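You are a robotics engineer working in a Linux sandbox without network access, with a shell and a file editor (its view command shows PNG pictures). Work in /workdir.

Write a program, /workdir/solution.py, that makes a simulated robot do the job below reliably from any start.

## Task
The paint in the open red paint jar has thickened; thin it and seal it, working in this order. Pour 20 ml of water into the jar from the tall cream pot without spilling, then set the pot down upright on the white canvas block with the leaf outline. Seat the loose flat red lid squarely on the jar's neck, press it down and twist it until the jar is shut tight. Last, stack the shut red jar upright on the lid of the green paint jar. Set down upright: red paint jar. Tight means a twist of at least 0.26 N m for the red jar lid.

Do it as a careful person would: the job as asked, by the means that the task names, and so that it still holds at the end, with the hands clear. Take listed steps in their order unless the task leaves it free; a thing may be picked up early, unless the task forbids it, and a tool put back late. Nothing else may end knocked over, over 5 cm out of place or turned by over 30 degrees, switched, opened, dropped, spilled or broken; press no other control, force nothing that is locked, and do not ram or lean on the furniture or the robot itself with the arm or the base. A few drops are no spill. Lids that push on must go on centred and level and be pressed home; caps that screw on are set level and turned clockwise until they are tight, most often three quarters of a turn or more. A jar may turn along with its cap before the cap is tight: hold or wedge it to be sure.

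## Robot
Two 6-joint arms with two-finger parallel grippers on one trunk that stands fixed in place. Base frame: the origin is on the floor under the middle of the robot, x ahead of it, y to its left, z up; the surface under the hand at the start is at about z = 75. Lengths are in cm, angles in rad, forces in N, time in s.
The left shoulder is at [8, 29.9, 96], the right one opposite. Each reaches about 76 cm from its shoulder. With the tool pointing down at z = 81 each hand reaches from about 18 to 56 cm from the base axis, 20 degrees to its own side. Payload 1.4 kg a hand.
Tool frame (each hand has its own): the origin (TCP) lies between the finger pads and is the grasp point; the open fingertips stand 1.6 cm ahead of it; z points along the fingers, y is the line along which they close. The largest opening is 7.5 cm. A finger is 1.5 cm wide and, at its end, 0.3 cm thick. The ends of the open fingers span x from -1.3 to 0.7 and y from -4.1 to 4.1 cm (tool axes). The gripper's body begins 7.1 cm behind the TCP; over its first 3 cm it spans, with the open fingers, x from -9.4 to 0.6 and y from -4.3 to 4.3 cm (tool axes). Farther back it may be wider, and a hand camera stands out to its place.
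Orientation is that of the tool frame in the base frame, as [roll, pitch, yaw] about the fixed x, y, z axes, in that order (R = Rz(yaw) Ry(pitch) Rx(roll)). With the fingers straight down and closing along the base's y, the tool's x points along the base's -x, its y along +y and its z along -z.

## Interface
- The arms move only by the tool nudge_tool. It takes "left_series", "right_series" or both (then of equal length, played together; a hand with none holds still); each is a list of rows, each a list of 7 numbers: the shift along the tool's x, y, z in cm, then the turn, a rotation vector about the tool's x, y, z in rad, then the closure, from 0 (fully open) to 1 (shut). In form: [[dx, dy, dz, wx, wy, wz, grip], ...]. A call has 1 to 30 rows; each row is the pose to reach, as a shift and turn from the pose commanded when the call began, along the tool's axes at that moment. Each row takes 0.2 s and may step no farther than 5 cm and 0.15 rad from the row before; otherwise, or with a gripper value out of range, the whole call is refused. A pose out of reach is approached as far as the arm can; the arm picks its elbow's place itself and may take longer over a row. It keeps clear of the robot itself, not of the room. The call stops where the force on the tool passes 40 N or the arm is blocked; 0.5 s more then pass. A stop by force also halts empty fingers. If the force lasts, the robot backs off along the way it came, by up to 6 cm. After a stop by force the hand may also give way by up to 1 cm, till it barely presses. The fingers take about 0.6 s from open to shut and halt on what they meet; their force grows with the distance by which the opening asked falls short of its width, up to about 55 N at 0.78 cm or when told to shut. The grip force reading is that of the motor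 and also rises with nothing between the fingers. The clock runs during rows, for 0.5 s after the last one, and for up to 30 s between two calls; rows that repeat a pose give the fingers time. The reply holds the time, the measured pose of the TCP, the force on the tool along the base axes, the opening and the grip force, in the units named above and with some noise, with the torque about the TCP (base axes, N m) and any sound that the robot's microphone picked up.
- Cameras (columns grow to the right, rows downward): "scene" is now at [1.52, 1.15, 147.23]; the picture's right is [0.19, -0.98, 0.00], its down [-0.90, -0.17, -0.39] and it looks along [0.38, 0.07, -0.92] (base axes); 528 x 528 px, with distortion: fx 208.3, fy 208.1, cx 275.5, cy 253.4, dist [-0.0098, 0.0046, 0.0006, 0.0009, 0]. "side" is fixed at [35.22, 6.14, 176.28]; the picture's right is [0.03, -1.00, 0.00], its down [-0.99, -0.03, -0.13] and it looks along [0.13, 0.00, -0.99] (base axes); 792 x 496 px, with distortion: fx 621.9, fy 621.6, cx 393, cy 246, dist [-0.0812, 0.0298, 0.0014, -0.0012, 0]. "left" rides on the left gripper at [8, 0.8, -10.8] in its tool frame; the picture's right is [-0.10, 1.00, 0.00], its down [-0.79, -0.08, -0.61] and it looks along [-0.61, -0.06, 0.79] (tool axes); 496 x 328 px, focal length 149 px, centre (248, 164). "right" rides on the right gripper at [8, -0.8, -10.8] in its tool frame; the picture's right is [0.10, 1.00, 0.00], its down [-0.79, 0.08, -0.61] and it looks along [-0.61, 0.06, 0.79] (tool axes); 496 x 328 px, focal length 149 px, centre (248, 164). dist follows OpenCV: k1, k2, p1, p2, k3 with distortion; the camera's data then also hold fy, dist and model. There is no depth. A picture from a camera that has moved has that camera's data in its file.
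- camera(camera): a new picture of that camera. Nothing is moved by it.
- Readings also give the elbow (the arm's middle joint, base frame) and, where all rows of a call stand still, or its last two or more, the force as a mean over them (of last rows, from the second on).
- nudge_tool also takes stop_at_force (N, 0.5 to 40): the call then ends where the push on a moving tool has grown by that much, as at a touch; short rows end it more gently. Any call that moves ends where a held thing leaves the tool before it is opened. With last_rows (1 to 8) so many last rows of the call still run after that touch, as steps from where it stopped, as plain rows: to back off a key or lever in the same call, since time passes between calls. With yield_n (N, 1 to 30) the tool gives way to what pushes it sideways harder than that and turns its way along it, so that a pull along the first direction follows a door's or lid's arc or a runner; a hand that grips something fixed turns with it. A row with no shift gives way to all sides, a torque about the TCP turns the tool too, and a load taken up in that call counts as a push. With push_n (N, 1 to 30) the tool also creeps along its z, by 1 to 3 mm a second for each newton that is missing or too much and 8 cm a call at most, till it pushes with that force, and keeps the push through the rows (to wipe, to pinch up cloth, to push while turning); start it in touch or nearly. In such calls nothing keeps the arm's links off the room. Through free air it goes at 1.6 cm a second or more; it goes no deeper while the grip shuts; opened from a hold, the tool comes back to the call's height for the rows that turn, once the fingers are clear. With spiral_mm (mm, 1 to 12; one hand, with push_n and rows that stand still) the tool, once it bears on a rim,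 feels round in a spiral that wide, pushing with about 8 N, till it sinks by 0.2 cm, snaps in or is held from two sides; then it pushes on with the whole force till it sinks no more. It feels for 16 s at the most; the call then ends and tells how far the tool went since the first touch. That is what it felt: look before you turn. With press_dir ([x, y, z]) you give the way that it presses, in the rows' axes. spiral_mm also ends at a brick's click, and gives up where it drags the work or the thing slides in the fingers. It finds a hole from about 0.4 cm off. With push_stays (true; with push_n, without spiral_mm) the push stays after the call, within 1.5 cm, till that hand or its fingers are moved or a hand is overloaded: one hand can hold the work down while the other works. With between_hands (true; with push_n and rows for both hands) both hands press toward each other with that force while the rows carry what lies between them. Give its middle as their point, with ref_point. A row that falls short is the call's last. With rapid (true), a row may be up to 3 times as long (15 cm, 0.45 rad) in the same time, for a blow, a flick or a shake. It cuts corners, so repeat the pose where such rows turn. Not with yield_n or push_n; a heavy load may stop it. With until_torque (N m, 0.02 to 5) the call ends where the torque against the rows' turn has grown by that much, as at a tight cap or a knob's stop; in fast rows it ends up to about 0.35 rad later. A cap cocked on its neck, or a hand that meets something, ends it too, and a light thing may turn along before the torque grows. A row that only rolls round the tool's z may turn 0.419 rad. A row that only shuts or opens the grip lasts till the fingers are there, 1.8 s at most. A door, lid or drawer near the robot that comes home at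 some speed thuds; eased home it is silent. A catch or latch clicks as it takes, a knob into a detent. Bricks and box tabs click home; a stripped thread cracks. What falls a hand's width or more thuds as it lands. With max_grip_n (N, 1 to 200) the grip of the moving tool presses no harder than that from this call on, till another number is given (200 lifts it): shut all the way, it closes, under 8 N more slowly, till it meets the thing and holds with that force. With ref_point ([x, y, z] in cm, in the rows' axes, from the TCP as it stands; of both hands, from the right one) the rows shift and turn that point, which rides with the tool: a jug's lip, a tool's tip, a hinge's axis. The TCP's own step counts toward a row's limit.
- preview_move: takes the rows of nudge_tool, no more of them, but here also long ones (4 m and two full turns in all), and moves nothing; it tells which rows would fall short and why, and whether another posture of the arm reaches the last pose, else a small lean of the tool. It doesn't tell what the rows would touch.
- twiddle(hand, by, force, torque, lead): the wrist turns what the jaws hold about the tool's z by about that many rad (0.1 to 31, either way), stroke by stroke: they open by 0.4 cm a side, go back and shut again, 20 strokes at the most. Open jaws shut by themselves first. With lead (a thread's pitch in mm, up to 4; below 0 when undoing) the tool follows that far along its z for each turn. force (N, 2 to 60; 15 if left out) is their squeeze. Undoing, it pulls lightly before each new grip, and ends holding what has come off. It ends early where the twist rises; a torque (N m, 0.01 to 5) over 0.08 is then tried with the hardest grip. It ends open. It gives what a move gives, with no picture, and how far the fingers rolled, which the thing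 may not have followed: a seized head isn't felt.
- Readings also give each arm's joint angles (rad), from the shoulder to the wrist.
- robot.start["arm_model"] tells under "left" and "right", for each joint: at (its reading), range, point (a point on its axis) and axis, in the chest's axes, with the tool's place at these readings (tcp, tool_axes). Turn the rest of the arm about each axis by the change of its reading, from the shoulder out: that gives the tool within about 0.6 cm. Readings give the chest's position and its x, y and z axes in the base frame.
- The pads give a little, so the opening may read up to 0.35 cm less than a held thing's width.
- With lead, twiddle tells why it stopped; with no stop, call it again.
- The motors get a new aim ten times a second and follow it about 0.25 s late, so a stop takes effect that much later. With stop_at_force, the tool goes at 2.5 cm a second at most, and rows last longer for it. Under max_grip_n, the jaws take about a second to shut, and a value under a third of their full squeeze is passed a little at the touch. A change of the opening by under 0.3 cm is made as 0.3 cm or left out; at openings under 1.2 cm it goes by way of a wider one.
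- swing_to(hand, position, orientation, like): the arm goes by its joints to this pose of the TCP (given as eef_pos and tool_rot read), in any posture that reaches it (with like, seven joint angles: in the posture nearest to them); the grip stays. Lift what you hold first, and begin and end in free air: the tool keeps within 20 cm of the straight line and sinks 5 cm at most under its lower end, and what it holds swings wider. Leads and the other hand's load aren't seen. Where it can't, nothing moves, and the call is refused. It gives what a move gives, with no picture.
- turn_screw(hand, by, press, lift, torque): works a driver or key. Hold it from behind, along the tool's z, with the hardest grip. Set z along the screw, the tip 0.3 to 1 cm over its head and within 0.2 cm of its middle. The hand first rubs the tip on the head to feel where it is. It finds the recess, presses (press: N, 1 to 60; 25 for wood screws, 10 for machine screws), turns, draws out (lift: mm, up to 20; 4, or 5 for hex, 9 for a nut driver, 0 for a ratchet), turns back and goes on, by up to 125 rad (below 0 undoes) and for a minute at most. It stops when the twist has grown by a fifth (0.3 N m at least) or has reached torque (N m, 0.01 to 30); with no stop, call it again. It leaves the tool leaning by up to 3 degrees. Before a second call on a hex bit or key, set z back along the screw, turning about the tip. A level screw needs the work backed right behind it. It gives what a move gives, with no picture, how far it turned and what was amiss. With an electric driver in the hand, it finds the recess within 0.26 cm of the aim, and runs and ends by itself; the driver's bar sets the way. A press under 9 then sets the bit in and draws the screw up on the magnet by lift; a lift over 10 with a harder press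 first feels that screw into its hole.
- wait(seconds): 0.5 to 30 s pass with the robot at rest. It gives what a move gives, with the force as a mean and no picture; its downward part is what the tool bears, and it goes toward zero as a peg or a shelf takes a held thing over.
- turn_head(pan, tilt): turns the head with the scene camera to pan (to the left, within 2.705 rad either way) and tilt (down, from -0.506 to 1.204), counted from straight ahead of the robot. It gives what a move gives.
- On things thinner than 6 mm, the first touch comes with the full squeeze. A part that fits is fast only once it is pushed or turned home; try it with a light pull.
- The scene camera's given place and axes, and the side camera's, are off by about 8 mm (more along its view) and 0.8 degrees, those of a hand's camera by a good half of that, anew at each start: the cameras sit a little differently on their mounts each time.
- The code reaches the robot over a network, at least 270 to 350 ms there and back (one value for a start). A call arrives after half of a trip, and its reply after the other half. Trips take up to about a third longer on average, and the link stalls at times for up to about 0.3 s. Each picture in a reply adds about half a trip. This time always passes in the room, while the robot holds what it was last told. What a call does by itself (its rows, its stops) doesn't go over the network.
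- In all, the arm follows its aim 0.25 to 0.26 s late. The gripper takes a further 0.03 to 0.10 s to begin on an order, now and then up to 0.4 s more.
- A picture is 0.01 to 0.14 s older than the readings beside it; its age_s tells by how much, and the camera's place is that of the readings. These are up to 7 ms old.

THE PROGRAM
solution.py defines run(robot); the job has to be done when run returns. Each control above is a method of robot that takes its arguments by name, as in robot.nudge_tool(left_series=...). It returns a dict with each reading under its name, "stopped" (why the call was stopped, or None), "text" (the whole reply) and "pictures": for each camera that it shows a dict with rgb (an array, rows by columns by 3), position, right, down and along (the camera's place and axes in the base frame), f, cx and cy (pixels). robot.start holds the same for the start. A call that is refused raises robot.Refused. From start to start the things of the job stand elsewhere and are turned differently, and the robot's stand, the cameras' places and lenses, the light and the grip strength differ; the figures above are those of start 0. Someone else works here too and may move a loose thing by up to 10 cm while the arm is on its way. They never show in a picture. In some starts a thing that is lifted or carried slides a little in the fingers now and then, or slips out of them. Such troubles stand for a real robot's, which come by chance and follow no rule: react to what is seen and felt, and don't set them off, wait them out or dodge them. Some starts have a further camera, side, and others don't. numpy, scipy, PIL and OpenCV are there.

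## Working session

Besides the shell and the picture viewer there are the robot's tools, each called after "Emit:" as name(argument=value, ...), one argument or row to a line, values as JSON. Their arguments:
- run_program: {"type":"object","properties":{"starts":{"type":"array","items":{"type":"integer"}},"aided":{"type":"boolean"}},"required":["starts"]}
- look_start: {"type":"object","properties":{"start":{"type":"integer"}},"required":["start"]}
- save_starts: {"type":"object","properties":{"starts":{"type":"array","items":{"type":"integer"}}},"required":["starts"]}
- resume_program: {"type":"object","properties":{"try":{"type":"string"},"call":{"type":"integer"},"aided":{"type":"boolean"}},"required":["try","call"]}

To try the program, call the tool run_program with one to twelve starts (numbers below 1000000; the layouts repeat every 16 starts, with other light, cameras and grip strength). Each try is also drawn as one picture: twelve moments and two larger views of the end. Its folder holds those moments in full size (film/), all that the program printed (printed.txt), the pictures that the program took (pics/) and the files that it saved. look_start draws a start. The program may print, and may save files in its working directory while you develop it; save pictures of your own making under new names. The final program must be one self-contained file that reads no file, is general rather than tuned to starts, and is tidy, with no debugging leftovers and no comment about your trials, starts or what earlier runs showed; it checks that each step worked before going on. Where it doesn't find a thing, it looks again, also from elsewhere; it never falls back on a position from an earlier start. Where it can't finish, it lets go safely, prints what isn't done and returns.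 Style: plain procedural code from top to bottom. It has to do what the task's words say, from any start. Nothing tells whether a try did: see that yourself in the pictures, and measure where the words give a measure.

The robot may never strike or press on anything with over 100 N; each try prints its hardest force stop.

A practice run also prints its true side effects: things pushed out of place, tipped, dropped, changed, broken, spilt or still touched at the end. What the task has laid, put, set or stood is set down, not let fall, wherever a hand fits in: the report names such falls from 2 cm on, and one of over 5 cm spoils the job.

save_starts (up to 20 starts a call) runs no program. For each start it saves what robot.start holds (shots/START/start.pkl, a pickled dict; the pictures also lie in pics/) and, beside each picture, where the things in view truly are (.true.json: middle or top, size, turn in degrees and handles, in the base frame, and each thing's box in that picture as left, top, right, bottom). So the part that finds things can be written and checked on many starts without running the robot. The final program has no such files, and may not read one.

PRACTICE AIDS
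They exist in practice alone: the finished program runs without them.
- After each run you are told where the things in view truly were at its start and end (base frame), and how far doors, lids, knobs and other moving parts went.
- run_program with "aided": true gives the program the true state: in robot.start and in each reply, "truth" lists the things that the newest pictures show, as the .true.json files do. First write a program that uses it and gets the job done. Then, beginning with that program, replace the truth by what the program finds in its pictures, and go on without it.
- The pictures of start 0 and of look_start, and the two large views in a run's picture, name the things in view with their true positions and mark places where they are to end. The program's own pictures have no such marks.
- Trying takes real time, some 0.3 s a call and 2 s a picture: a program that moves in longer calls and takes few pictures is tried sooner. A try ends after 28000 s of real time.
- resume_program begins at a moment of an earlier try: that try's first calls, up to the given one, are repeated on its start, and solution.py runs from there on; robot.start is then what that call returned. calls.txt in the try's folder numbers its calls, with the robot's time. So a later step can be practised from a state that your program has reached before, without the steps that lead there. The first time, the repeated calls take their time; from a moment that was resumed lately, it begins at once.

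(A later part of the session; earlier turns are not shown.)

View /workdir/dev/m.png

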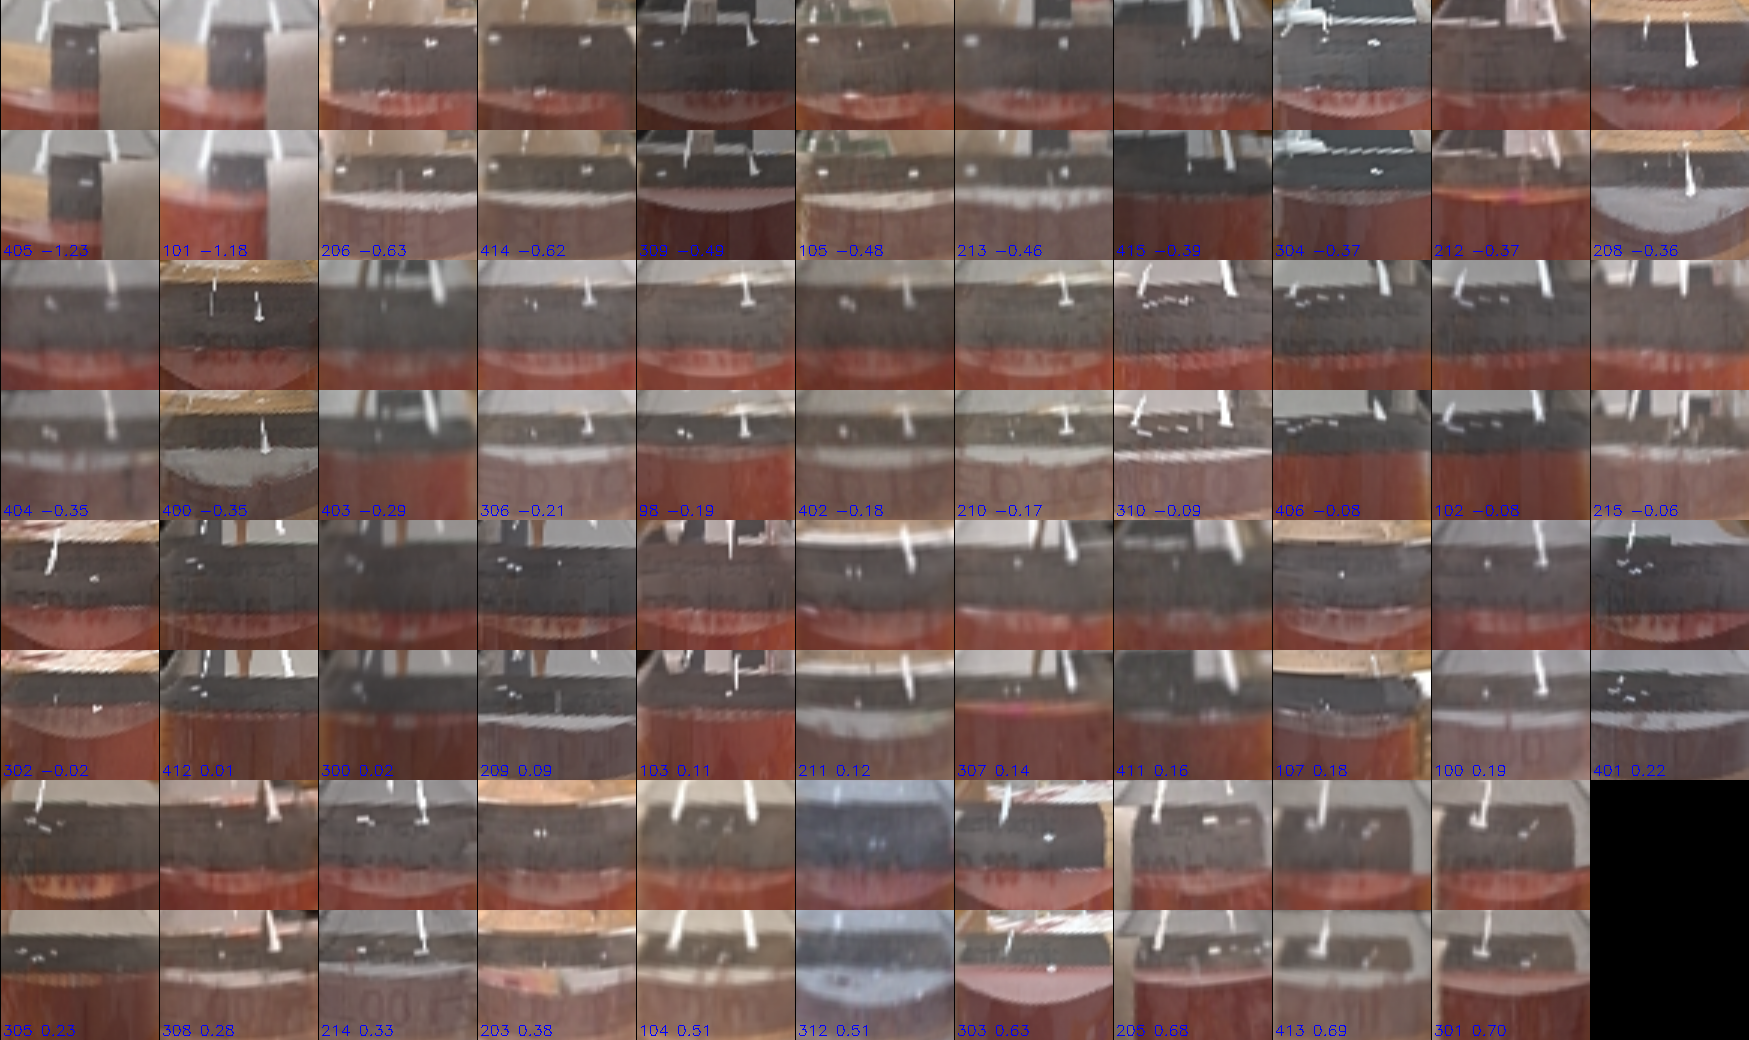

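```bash
cd /workdir/dev && cat p1_arm.py p2_cam.py p3_find.py
```

```text
"""Thin the red paint with 20 ml of water, seal the jar and stack it on the green jar.

Lengths are in cm, angles in rad, volumes in ml.  A pose is [x, y, z, heading, pitch] of the
TCP in the base frame, with the jaws closing level and the pitch counted down from the level.
"""
from itertools import chain
from types import SimpleNamespace

import cv2
import numpy as np
from scipy import ndimage
from scipy.optimize import least_squares
from scipy.spatial.distance import cdist
from scipy.spatial.transform import Rotation

TABLE = 75.0
UP = np.array([0.0, 0.0, 1.0])
JOINTS = [0, 1, 3, 4, 5, 6]                 # the readings hold an unused third joint
FRICTION_LAG = np.array([0.004, 0.013, 0.009, 0.008, 0.0065, 0.005])
STIFFNESS = np.array([8000, 8000, 8000, 1000, 1000, 1000])      # N cm per rad
FULL_OPENING = 7.5
SQUEEZE = 0.75                              # a firm grip, yet no snapping shut that would flick a slipping thing over
HEADINGS = np.arange(-18, 18) * np.pi / 18

world = SimpleNamespace(head_error=np.zeros(6), body_margin=0.0, clutter=np.full((2, 2), 99.0), levels=[], poured=0.0, capped=False)


class Trouble(Exception):
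    """A step didn't go as it should."""


# ---------------------------------------------------------------- geometry

def turn(vector):
    return Rotation.from_rotvec(vector).as_matrix()


def turn_vector(matrix):
    return Rotation.from_matrix(matrix).as_rotvec()


def about(axis, angle):
    """Rotation matrices about the x, y or z axis (0, 1, 2), for one angle or many."""
    angle = np.asarray(angle, float)
    i, j = (axis + 1) % 3, (axis + 2) % 3
    matrix = np.zeros(angle.shape + (3, 3))
    matrix[..., axis, axis] = 1
    matrix[..., i, i] = matrix[..., j, j] = np.cos(angle)
    matrix[..., j, i] = np.sin(angle)
    matrix[..., i, j] = -np.sin(angle)
    return matrix


def tool_axes(heading, pitch):
    """The tool pointing to `heading`, `pitch` below the level, with the jaws closing level."""
    return about(2, heading) @ about(1, np.pi / 2 + np.asarray(pitch))


def level_way(heading):
    heading = np.asarray(heading, float)
    return np.stack([np.cos(heading), np.sin(heading), 0 * heading], -1)


def heading_of(vector):
    return np.arctan2(vector[..., 1], vector[..., 0])


def wrapped(angle):
    return (angle + np.pi) % (2 * np.pi) - np.pi


def length(vector):
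    return np.linalg.norm(vector, axis=-1)


def at_height(place, z):
    return np.array([place[0], place[1], z], float)


def choices(*options):
    """Every combination of the options, as flat arrays."""
    return [grid.ravel() for grid in np.meshgrid(*options)]


def poses_at(position, heading, pitch):
    """An array of poses from positions, headings and pitches that broadcast together."""
    return np.stack(np.broadcast_arrays(*np.moveaxis(position, -1, 0), heading, pitch), -1)


def moved(poses, up=0.0, back=0.0):
    """Poses raised by `up` and drawn back along the fingers by `back`."""
    position = poses[..., :3] + up * UP - back * tool_axes(poses[..., 3], poses[..., 4])[..., 2]
    return poses_at(position, poses[..., 3], poses[..., 4])


# ---------------------------------------------------------------- the arms

def make_arm(name, start):
    """Link lengths, state and (so far zero) corrections of one arm."""
    model = start["arm_model"][name]
    points, at = np.array(model["point"]), np.array(model["at"])
    axes, tcp = np.array(model["tool_axes"]).T, np.array(model["tcp"])
    wrist = points[6] + axes[:, 2] * ((points[5] - points[6]) @ axes[:, 2])
    forearm = points[4] - points[3]
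    sign = model["axis"][0][2]
    arm = SimpleNamespace(
        name=name, sign=sign, limits=np.array(model["range"])[JOINTS].T,
        base=at_height(points[0], 0) + start["chest position"], shoulder=length((points[1] - points[0])[:2]),
        upper=length(points[3] - points[1]), fore=length(forearm), link=length(wrist - points[4]),
        bend=at[1] + at[3] - np.arctan2(forearm @ level_way(sign * at[0]), forearm[2]),
        tip=axes.T @ (tcp - wrist), offsets=np.zeros(6), sag=0.0, droop=np.zeros(6), weight=0.0, closure=0.0, load=None)
    read_arm(arm, start)
    arm.aim = arm.joints
    picture = start["pictures"][name]
    position, axes = forward(arm, arm.joints, true=False)
    arm.read_mount = arm.mount = (axes.T @ (picture["position"] - position), axes.T @ camera_axes(picture))
    return arm


def read_arm(arm, reply):
    axes = Rotation.from_euler("xyz", reply[arm.name + "_tool_rot"]).as_matrix()
    arm.joints = inverse(arm, np.array(reply[arm.name + "_eef_pos"]), axes, true=False)[0]
    arm.opening = reply[arm.name + "_gripper_width"]
    arm.force = np.array(reply[arm.name + "_ft_force"])
    arm.torque = np.array(reply[arm.name + "_ft_torque"])


def skeleton(arm, joints, true=True):
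    """Elbow, forearm's end, wrist, TCP and tool axes for joint readings (one set or many)."""
    q = np.moveaxis(joints + arm.offsets * true, -1, 0)
    out = level_way(arm.sign * q[0])
    elbow, forearm_end, wrist = [
        size * (np.sin(angle)[..., None] * out + np.cos(angle)[..., None] * UP)
        for size, angle in ((arm.upper, q[1]), (arm.fore, q[1] + q[2] - arm.bend), (arm.link, q[1] + q[2] + q[3]))]
    elbow = elbow + arm.base + arm.shoulder * out + arm.sag * true * UP
    forearm_end = forearm_end + elbow
    wrist = wrist + forearm_end
    axes = (about(2, arm.sign * q[0]) @ about(1, q[1] + q[2] + q[3])
            @ about(0, arm.sign * (q[4] - np.pi / 2)) @ about(2, arm.sign * q[5]))
    return elbow, forearm_end, wrist, wrist + axes @ arm.tip, axes


def forward(arm, joints, true=True):
    return skeleton(arm, joints, true)[3:]


def pose_of(arm):
    position, axes = forward(arm, arm.joints)
    heading = heading_of(axes[:, 1]) - np.pi / 2
    return np.r_[position, heading, np.arctan2(-axes[2, 2], axes[:, 2] @ level_way(heading))]


def inverse(arm, position, axes, true=True):
    """Joint readings for poses (one or many), and how far (rad) they stay from the joints' ends."""
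    wrist = position - axes @ arm.tip - arm.base - arm.sag * true * UP
    yaw = heading_of(wrist)
    local = about(2, -yaw) @ axes
    pitch = np.arctan2(local[..., 0, 2], local[..., 2, 2]) % (2 * np.pi)
    out = length(wrist[..., :2]) - arm.shoulder - arm.link * np.sin(pitch)
    up = wrist[..., 2] - arm.link * np.cos(pitch)
    cosine = (out ** 2 + up ** 2 - arm.upper ** 2 - arm.fore ** 2) / (2 * arm.upper * arm.fore)
    fold = np.arccos(np.clip(cosine, -1, 1))
    lean = np.arctan2(out, up) - np.arctan2(arm.fore * np.sin(fold), arm.upper + arm.fore * np.cos(fold))
    joints = np.stack([arm.sign * yaw, lean, fold + arm.bend, pitch - lean - fold - arm.bend,
                       np.pi / 2 - arm.sign * np.arcsin(np.clip(local[..., 1, 2], -1, 1)),
                       arm.sign * np.arctan2(local[..., 1, 0], local[..., 1, 1])], -1) - arm.offsets * true
    room = np.minimum(joints - arm.limits[0], arm.limits[1] - joints).min(-1)
    return joints, np.minimum(room, np.where(cosine < 1, fold - 0.15, -1))


def joints_for(arm, poses):
    return inverse(arm, poses[..., :3], tool_axes(poses[..., 3], poses[..., 4]))


# ---------------------------------------------------------------- moving

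def note(reply):
    """Take in a reply's readings, and mind a thing that has left a hand."""
    for arm in world.arms:
        read_arm(arm, reply)
    for arm in world.arms:
        if arm.load and arm.opening < arm.load.width - SQUEEZE + 0.2:
            name, arm.load, arm.weight = arm.load.thing.name, None, 0.0
            raise Trouble(f"the {name} slipped from the {arm.name} hand")


def pause(seconds=0.5):
    note(world.robot.wait(seconds=seconds))


def droop(arm, joints):
    """How far the joints must be aimed beyond a posture to bear the weight in the hand."""
    heights = forward(arm, joints + np.r_[np.zeros((1, 6)), 1e-4 * np.eye(6)])[0][:, 2]
    return arm.weight * (heights[1:] - heights[0]) / 1e-4 / STIFFNESS


def steps_between(arm, path):
    """The shift and the turn of the tool between consecutive joint readings."""
    position, axes = forward(arm, path, true=False)
    return length(np.diff(position, axis=0)), length(turn_vector(axes[1:] @ axes[:-1].transpose(0, 2, 1)))


def resampled(path, way, marks):
    return np.stack([np.interp(marks, way, column) for column in np.transpose(path)], -1)


def aims_for(arm, path, slack=False):
    """Aims that lead each joint along a path by its friction lag, its droop and, unless `slack`, other strain."""
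    strain = arm.aim - arm.joints - arm.droop
    lag = np.clip(strain, -FRICTION_LAG, FRICTION_LAG)
    strain = np.clip(strain - lag, -120 / STIFFNESS, 120 / STIFFNESS)
    aims = [arm.aim]
    for before, joints in zip([arm.joints, *path], path):
        strain = strain - slack * np.clip(strain, -0.01, 0.01)
        lag = np.clip(lag + 4 * (joints - before), -FRICTION_LAG, FRICTION_LAG)
        arm.droop = arm.droop + np.clip(droop(arm, joints) - arm.droop, -0.02, 0.02)
        aims.append(np.clip(joints + lag + strain + arm.droop, *arm.limits))
    shift, swing = steps_between(arm, np.array(aims))
    way = np.r_[0, np.cumsum(1 + np.floor(np.maximum(shift / 4.7, swing / 0.145)))]
    return resampled(aims, way, np.arange(1, way[-1] + 1))


def follow(arm, aims):
    """Aim the joints at these readings, one a row."""
    for first in range(0, len(aims), 30):
        position, axes = forward(arm, arm.aim, true=False)
        there, turned = forward(arm, aims[first:first + 30], true=False)
        rows = np.c_[(there - position) @ axes, turn_vector(axes.T @ turned), np.full(len(there), arm.closure)]
        reply = world.robot.nudge_tool(**{arm.name + "_series": rows.tolist()})
        read_arm(arm, reply)
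        short = "out of reach" in reply["text"]
        arm.aim = arm.joints + arm.droop * short if reply["stopped"] or short else aims[first:first + 30][-1]
        note(reply)
        if short:
            world.body_margin += 0.7
        if reply["stopped"] or short:
            raise Trouble(f"the {arm.name} arm " + (reply["stopped"] or "fell short"))


def timed(arm, path, speed):
    """Resample a joint path into rows of about `speed` cm a second, easing in and out."""
    shift, swing = steps_between(arm, path)
    way = np.r_[0, np.cumsum(np.maximum(shift, 30 * swing) + 1e-6)]
    count = int(np.ceil(way[-1] / (0.2 * speed)))
    paces = np.ones(1) if count == 1 else np.minimum(np.minimum(np.arange(1, count + 3), np.arange(count + 2, 0, -1)), 3)
    return resampled(path, way, way[-1] * np.cumsum(paces) / paces.sum())


def route(arm, poses):
    """Poses every 2 cm or so through waypoints, swinging about the shoulder in between."""
    poses = np.array(poses)
    bearing = heading_of(poses[:, :3] - arm.base)
    polar = np.c_[length(poses[:, :2] - arm.base[:2]), bearing, poses[:, 2], wrapped(poses[:, 3] - bearing), poses[:, 4]]
    counts = 2 + (length(np.diff(polar, axis=0) * (1, 40, 1, 15, 15)) / 2).astype(int)
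    pieces = [np.linspace(a, b, count)[1:] for a, b, count in zip(polar, polar[1:], counts)]
    reach, bearing, z, heading, pitch = np.concatenate([polar[:1], *pieces]).T
    return np.c_[arm.base[:2] + reach[:, None] * level_way(bearing)[:, :2], z, heading + bearing, pitch]


def glide(arm, *poses, speed=8.0, slack=False):
    """Move through the poses."""
    path, room = joints_for(arm, route(arm, [pose_of(arm), *poses]))
    if room[1:].min() < -0.03:
        raise Trouble(f"the {arm.name} hand can't reach {np.round(poses[-1][:3], 1)}")
    path[0] = arm.joints
    follow(arm, aims_for(arm, timed(arm, path, speed), slack))


def miss_of(arm, pose):
    """How far the hand is from a pose, counting 0.1 rad as 1 cm."""
    position, axes = forward(arm, arm.joints)
    return max(length(position - pose[:3]), 10 * length(turn_vector(axes @ tool_axes(*pose[3:]).T)))


def settle(arm, pose, within=0.15, tries=4):
    """Creep onto a nearby pose against the joints' friction.  Returns the miss that is left."""
    for _ in range(tries):
        if within < miss_of(arm, pose) < 2.0:
            glide(arm, pose, speed=5.0)
    return miss_of(arm, pose)


def bear(arm, weight):
    """Make the hand, where it is, bear a weight in N; with a negative one it presses down."""
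    arm.weight = weight
    rows = 3 + int(abs(droop(arm, arm.joints) - arm.droop).max() / 0.02)
    follow(arm, aims_for(arm, [arm.joints] * rows, slack=True))


def set_jaws(arm, opening):
    arm.closure = float(np.clip(1 - opening / FULL_OPENING, 0, 1))
    note(world.robot.nudge_tool(**{arm.name + "_series": [[0, 0, 0, 0, 0, 0, arm.closure]]}))


def grip(arm, width):
    """Close the jaws on something of that width.  Returns whether they have it."""
    set_jaws(arm, width - SQUEEZE)
    return 0.2 - SQUEEZE < arm.opening - width < 0.3


# ---------------------------------------------------------------- cameras

def camera_axes(picture):
    return Rotation.from_matrix(np.stack([picture["right"], picture["down"], picture["along"]], 1)).as_matrix()


def make_view(camera, picture):
    """A picture with its lens and its camera's pose."""
    view = SimpleNamespace(
        camera=camera, rgb=np.ascontiguousarray(picture["rgb"]), given=(np.array(picture["position"]), camera_axes(picture)),
        focal=np.array([picture["f"], picture.get("fy", picture["f"])]), middle=np.array([picture["cx"], picture["cy"]]) - 0.5,
        dist=np.array(picture.get("dist", np.zeros(5)), float), arm=getattr(world, camera, None))
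    view.joints = view.arm.joints if view.arm else None
    place_view(view)
    return view


def place_view(view):
    if view.arm:
        position, axes = forward(view.arm, view.joints)
        view.position, view.axes = position + axes @ view.arm.mount[0], axes @ view.arm.mount[1]
    else:
        view.position = view.given[0] + view.given[1] @ world.head_error[:3]
        view.axes = view.given[1] @ turn(world.head_error[3:])


def look(camera):
    return make_view(camera, world.robot.camera(camera=camera)["pictures"][camera])


def project(view, points):
    """Pixels of points in the base frame; those behind the camera land far outside the picture."""
    local = (points - view.position) @ view.axes
    depth = np.maximum(local[..., 2], 1e-3)
    x, y = np.clip(local[..., 0] / depth, -9, 9), np.clip(local[..., 1] / depth, -9, 9)
    k1, k2, p1, p2, k3 = view.dist
    r2 = x * x + y * y
    scale = 1 + r2 * (k1 + r2 * (k2 + r2 * k3))
    bent = np.stack([x * scale + 2 * p1 * x * y + p2 * (r2 + 2 * x * x),
                     y * scale + 2 * p2 * x * y + p1 * (r2 + 2 * y * y)], -1)
    return np.where(local[..., 2:] > 0.5, bent * view.focal + view.middle, -1e4)


def sample(image, pixels):
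    """Image values at a 2-D array of pixel places; zero outside the picture."""
    return cv2.remap(image, pixels.astype(np.float32), None, cv2.INTER_LINEAR)


def plane_grid(low, high, step, z):
    x, y = np.meshgrid(np.arange(low[0], high[0], step), np.arange(low[1], high[1], step), indexing="ij")
    return np.stack([x, y, np.full_like(x, z)], -1)


def tints(rgb):
    """Logarithms of red over green and of blue over green.  Where red is overexposed, blue tells how warm the colour is."""
    logs = np.log(rgb.astype(np.float32) + 8)
    red, blue = logs[..., 0] - logs[..., 1], logs[..., 2] - logs[..., 1]
    return np.where(rgb[..., 0] > 243, np.maximum(red, -0.45 * blue), red), blue


def wood_mask(rgb):
    red, blue = tints(cv2.GaussianBlur(rgb, (0, 0), 1.2))
    return (red > 0.1) & (red < 0.62) & (blue < -0.33) & (blue < 0.1 - 1.1 * red)


# ---------------------------------------------------------------- self-calibration

def table_features(view):
    """Marks in the table's grain: places on the table, rays in the camera's axes, descriptors."""
    low, step = np.array([15.0, -55.0]), 0.14
    grid = plane_grid(low, (90, 55), step, TABLE)
    pixels = project(view, grid)
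    grey = cv2.remap(cv2.cvtColor(view.rgb, cv2.COLOR_RGB2GRAY), pixels.astype(np.float32), None, cv2.INTER_CUBIC)
    usable = cv2.erode(wood_mask(view.rgb).astype(np.uint8), np.ones((5, 5)), borderValue=0)
    usable = sample(usable, pixels) * (view.position[2] - TABLE > 0.35 * length(grid - view.position))
    marks, descriptors = cv2.SIFT_create(2000, contrastThreshold=0.012, edgeThreshold=20).detectAndCompute(grey, usable)
    places = low + step * (np.array([mark.pt[::-1] for mark in marks]).reshape(-1, 2) - 0.25)
    rays = (np.c_[places, np.full(len(places), TABLE)] - view.position) @ view.axes
    return places, rays / rays[:, 2:], descriptors


def match_features(first, second, reach):
    """Rays to the marks that two pictures share, or None."""
    if min(len(first[0]), len(second[0])) < 20:
        return None
    a, b = first[2], second[2]
    unlike = (a * a).sum(1)[:, None] + (b * b).sum(1) - 2 * a @ b.T
    unlike[cdist(first[0], second[0]) > reach] = 1e9
    best = np.argpartition(unlike, 1, axis=1)[:, :2]
    scores = np.take_along_axis(unlike, best, 1)
    i = np.flatnonzero((scores[:, 0] < 0.68 * scores[:, 1]) & (scores[:, 1] < 1e9))
    j = best[i, 0]
    if len(i) < 15:
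        return None
    mapping, agree = cv2.findHomography(first[0][i], second[0][j], cv2.RANSAC, 0.25)
    if mapping is None or agree.sum() < 15:
        return None
    keep = np.flatnonzero(agree)[:80]
    return first[1][i[keep]], second[1][j[keep]]


def transfer_error(first, second, rays, seen):
    """Pixel errors of table marks carried over from one camera pose to another."""
    ways = rays @ first.axes.T
    local = (first.position + ways * ((TABLE - first.position[2]) / ways[:, 2:]) - second.position) @ second.axes
    return (local[:, :2] / local[:, 2:] - seen[:, :2]) * second.focal


def apply_errors(errors, views):
    """Set both arms' joint offsets, sag and camera mounts, and each picture's play."""
    for arm, part in zip(world.arms, errors[:26].reshape(2, 13)):
        arm.offsets, arm.sag = part[:6], part[6]
        arm.mount = (arm.read_mount[0] + part[7:10], turn(part[10:]) @ arm.read_mount[1])
    for view, play in zip(views, errors[26:].reshape(-1, 6)):
        place_view(view)
        view.position, view.axes = view.position + play[:3], turn(play[3:]) @ view.axes


def fit_errors(views, pairs, errors):
    """Gauss-Newton fit of the errors that make the shared marks agree.  Returns them and the median miss."""
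    spread = np.r_[([0.007, 0.008, 0.01, 0.05, 0.05, 0.06, 0.15, 0.5, 0.2, 0.7] + [0.006] * 3) * 2,
                   ([0.07] * 3 + [0.003] * 3) * len(views)]
    for tolerance in (20, 8, 3, 1.2, 0.7, 0.7):
        poses = []
        for nudge in np.r_[np.eye(26, len(errors)) * 1e-5, np.zeros((1, len(errors)))]:
            apply_errors(errors + nudge, views)
            poses.append([(view.position, view.axes) for view in views])
        slopes = np.zeros((len(views), 6, len(errors)))
        for n, view in enumerate(views):
            slopes[n, :, :26] = np.array([np.r_[pose[n][0] - view.position, turn_vector(pose[n][1] @ view.axes.T)]
                                          for pose in poses[:26]]).T / 1e-5
            slopes[n, :, 26 + 6 * n:32 + 6 * n] = np.eye(6)
        normal, pull, misses = np.diag(spread ** -2), errors / spread ** 2, []
        for (i, j), (rays, seen) in pairs.items():
            miss = transfer_error(views[i], views[j], rays, seen)
            changes = [transfer_error(shifted(views[i], step[:6]), shifted(views[j], step[6:]), rays, seen) - miss
                       for step in np.eye(12) * 1e-5]
            slope = np.stack(changes, -1).reshape(-1, 12) / 1e-5
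            weighted = slope.T / np.repeat(1 + (length(miss) / tolerance) ** 2, 2)
            both = np.r_[slopes[i], slopes[j]]
            normal += both.T @ (weighted @ slope) @ both
            pull += both.T @ (weighted @ miss.ravel())
            misses.append(length(miss))
        errors = errors - np.linalg.solve(normal, pull)
    apply_errors(errors, views)
    return errors, np.median(np.concatenate(misses))


def shifted(view, step):
    return SimpleNamespace(position=view.position + step[:3], axes=turn(step[3:]) @ view.axes, focal=view.focal)


def calibrate(views):
    """Find where the hands and their cameras truly are from the table's grain.  Returns whether that worked."""
    errors = np.zeros(26 + 6 * len(views))
    apply_errors(errors, views)
    for reach in (9.0, 2.0):
        features = [table_features(view) for view in views]
        pairs = {(i, j): match_features(features[i], features[j], reach) for i in range(len(views)) for j in range(i)}
        pairs = {key: pair for key, pair in pairs.items() if pair}
        if not pairs:
            return False
        errors, miss = fit_errors(views, pairs, errors)
    links = [sum(n in key for key in pairs) for n in range(len(views))]
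    print(f"calibration: {len(pairs)} pairs of pictures agree within {miss:.2f} px")
    good = miss < 1 and all(sum(view.arm is arm and count > 1 for view, count in zip(views, links)) >= 5 for arm in world.arms)
    apply_errors(errors * good, views)
    return good


# ---------------------------------------------------------------- finding things

def make_thing(name, radius, height, mix, rims, half=(0.0, 0.0), **holding):
    """`mix` weighs the colours that set the thing off; a rim is (radius, far height, near height, sign)."""
    return SimpleNamespace(name=name, radius=radius, height=height, mix=mix, rims=rims, half=half,
                           yaw=0.0, foot=None, doubts=[], **holding)


RING = [(2.55, 4.7, 4.7, 1), (2.25, 4.7, 4.7, -1)]
LID = make_thing("red lid", 2.55, 1.4, (1, -2, 1), [(2.55, 1.4, 0.0, 1)],
                 grip=1.95, opening=6.5, weight=0.2, pitches=(np.pi / 2, 1.3, 1.1), slant=np.pi / 2)
JAR = make_thing("red jar", 3.0, 6.0, (1, -2, 1), RING,
                 grip=3.2, opening=7.5, weight=1.8, pitches=(np.pi / 2, 1.3, 1.0, 0.8, 0.64), slant=np.pi / 2)
POT = make_thing("pot", 3.55, 10.0, (0, 0, 1), [(3.6, 10, 10, 1), (3.2, 10, 10, -1)],
                 grip=5.5, opening=7.5, weight=3.0, pitches=(0.55, 0.7, 0.85, 1.1, 1.35, np.pi / 2), slant=0.55)
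GREEN = make_thing("green jar", 3.0, 6.3, (-1, 1.5, -0.5), [(2.55, 6.3, 4.9, 1)])
CANVAS = make_thing("leaf canvas", 0.0, 1.6, (0, 0, 1), [(0.0, 1.6, 0.0, 1)], half=(9.0, 6.5))
THINGS = [LID, JAR, POT, GREEN, CANVAS]
AROUND = level_way(np.arange(48) * np.pi / 24)


def slopes_of(view, mix, blur=0.9):
    image = view.rgb.astype(np.float32) @ np.float32(mix)
    return np.stack([ndimage.gaussian_filter(image, blur, order=order) for order in ((0, 1), (1, 0))], -1)


def sample_finely(image, pixels):
    places = np.moveaxis(pixels, -1, 0)[::-1]
    return np.stack([ndimage.map_coordinates(plane, places, order=1) for plane in np.moveaxis(image, -1, 0)], -1)


def outline(radius, half, yaw):
    """Points along a circle, or else a rectangle, about the origin, and the outward direction at each."""
    if radius:
        return radius * AROUND, AROUND
    corners = np.array([(1, -1, 0), (1, 1, 0), (-1, 1, 0), (-1, -1, 0)]) * (*half, 0) @ about(2, yaw).T
    sides = [np.linspace(a, b, 14)[1:-1] for a, b in zip(corners, np.roll(corners, -1, 0))]
    return np.concatenate(sides), level_way(yaw + np.repeat(np.arange(4), 12) * np.pi / 2)


def rim_scores(view, slopes, thing, feet, yaw=0.0):
    """How well (up to 1) the picture's edges follow the rims of a thing standing at each of `feet`."""
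    middle, scores = feet.mean(0), []
    for radius, far, near, sign in thing.rims:
        rim, ways = outline(radius, thing.half, yaw)
        rim = rim + np.where(((view.position - middle - rim) * ways).sum(1) > 0, near, far)[:, None] * UP
        along = project(view, middle + rim + 0.01 * np.cross(UP, ways)) - project(view, middle + rim)
        outward = along[:, ::-1] * (-1, 1) / (length(along)[:, None] + 1e-9)
        rise = (sample_finely(slopes, project(view, feet[:, None] + rim)) * outward).sum(-1)
        scores.append(np.tanh(-sign * rise / 15).mean(1))
    return np.mean(scores, 0)


def locate(view, thing, guess, reach, yaw=0.0, screens=()):
    """The best place for a thing's foot near `guess`, and its score; `screens` are solids that hide a part of it."""
    slopes = slopes_of(view, thing.mix) * ~covered_by(view, screens, 0.15)[..., None]
    for span, step in ((reach, 0.12), (0.2, 0.02)):
        feet = plane_grid(guess - span, guess + span + step / 2, step, guess[2]).reshape(-1, 3)
        scores = rim_scores(view, slopes, thing, feet, yaw)
        guess = feet[scores.argmax()]
    return guess, scores.max()


def bare_side(view, foot):
    """The heading of the middle of the jar's side that has no label."""
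    wall = foot + JAR.radius * AROUND + np.array([2.1, 2.5, 2.9])[:, None, None] * UP
    coloured = np.clip((sample(np.subtract(*tints(view.rgb)), project(view, wall)).mean(0) - 0.52) / 0.2, -1, 1)
    rays = view.position - wall[0]
    facing = np.maximum((rays * AROUND).sum(1) / length(rays[:, :2]) - 0.3, 0)
    fits = np.where(AROUND @ AROUND.T > 0.09, 1, -1) @ (facing * coloured)
    return heading_of(np.exp(4 * (fits - fits.max())) @ AROUND)


def may_show_leaf(view, canvas):
    """False if a canvas isn't mostly blank, or plainly shows a round drawing where a leaf would be long and narrow."""
    local = plane_grid(1.4 - np.array(canvas.half), np.array(canvas.half) - 1.4, 0.1, canvas.height)
    rgb = sample(view.rgb, project(view, canvas.foot + local @ about(2, canvas.yaw).T))
    grey = rgb[..., 1].astype(np.float32)
    paper = ndimage.grey_closing(grey, 7)
    blank = ndimage.minimum_filter(paper, 9) > 0.7 * np.percentile(paper, 80)
    marks = local[blank & (grey < 0.96 * paper)]
    roundness = np.divide(*np.linalg.eigvalsh(np.cov(marks[:, :2].T))) if len(marks) > 100 else 0
    print(f"canvas wood {wood_mask(rgb).mean():.2f} blank {blank.mean():.2f} marks {len(marks)} round {roundness:.2f}")  #DEV
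    return wood_mask(rgb).mean() < 0.25 and (roundness < 0.62 or blank.mean() < 0.9)
```

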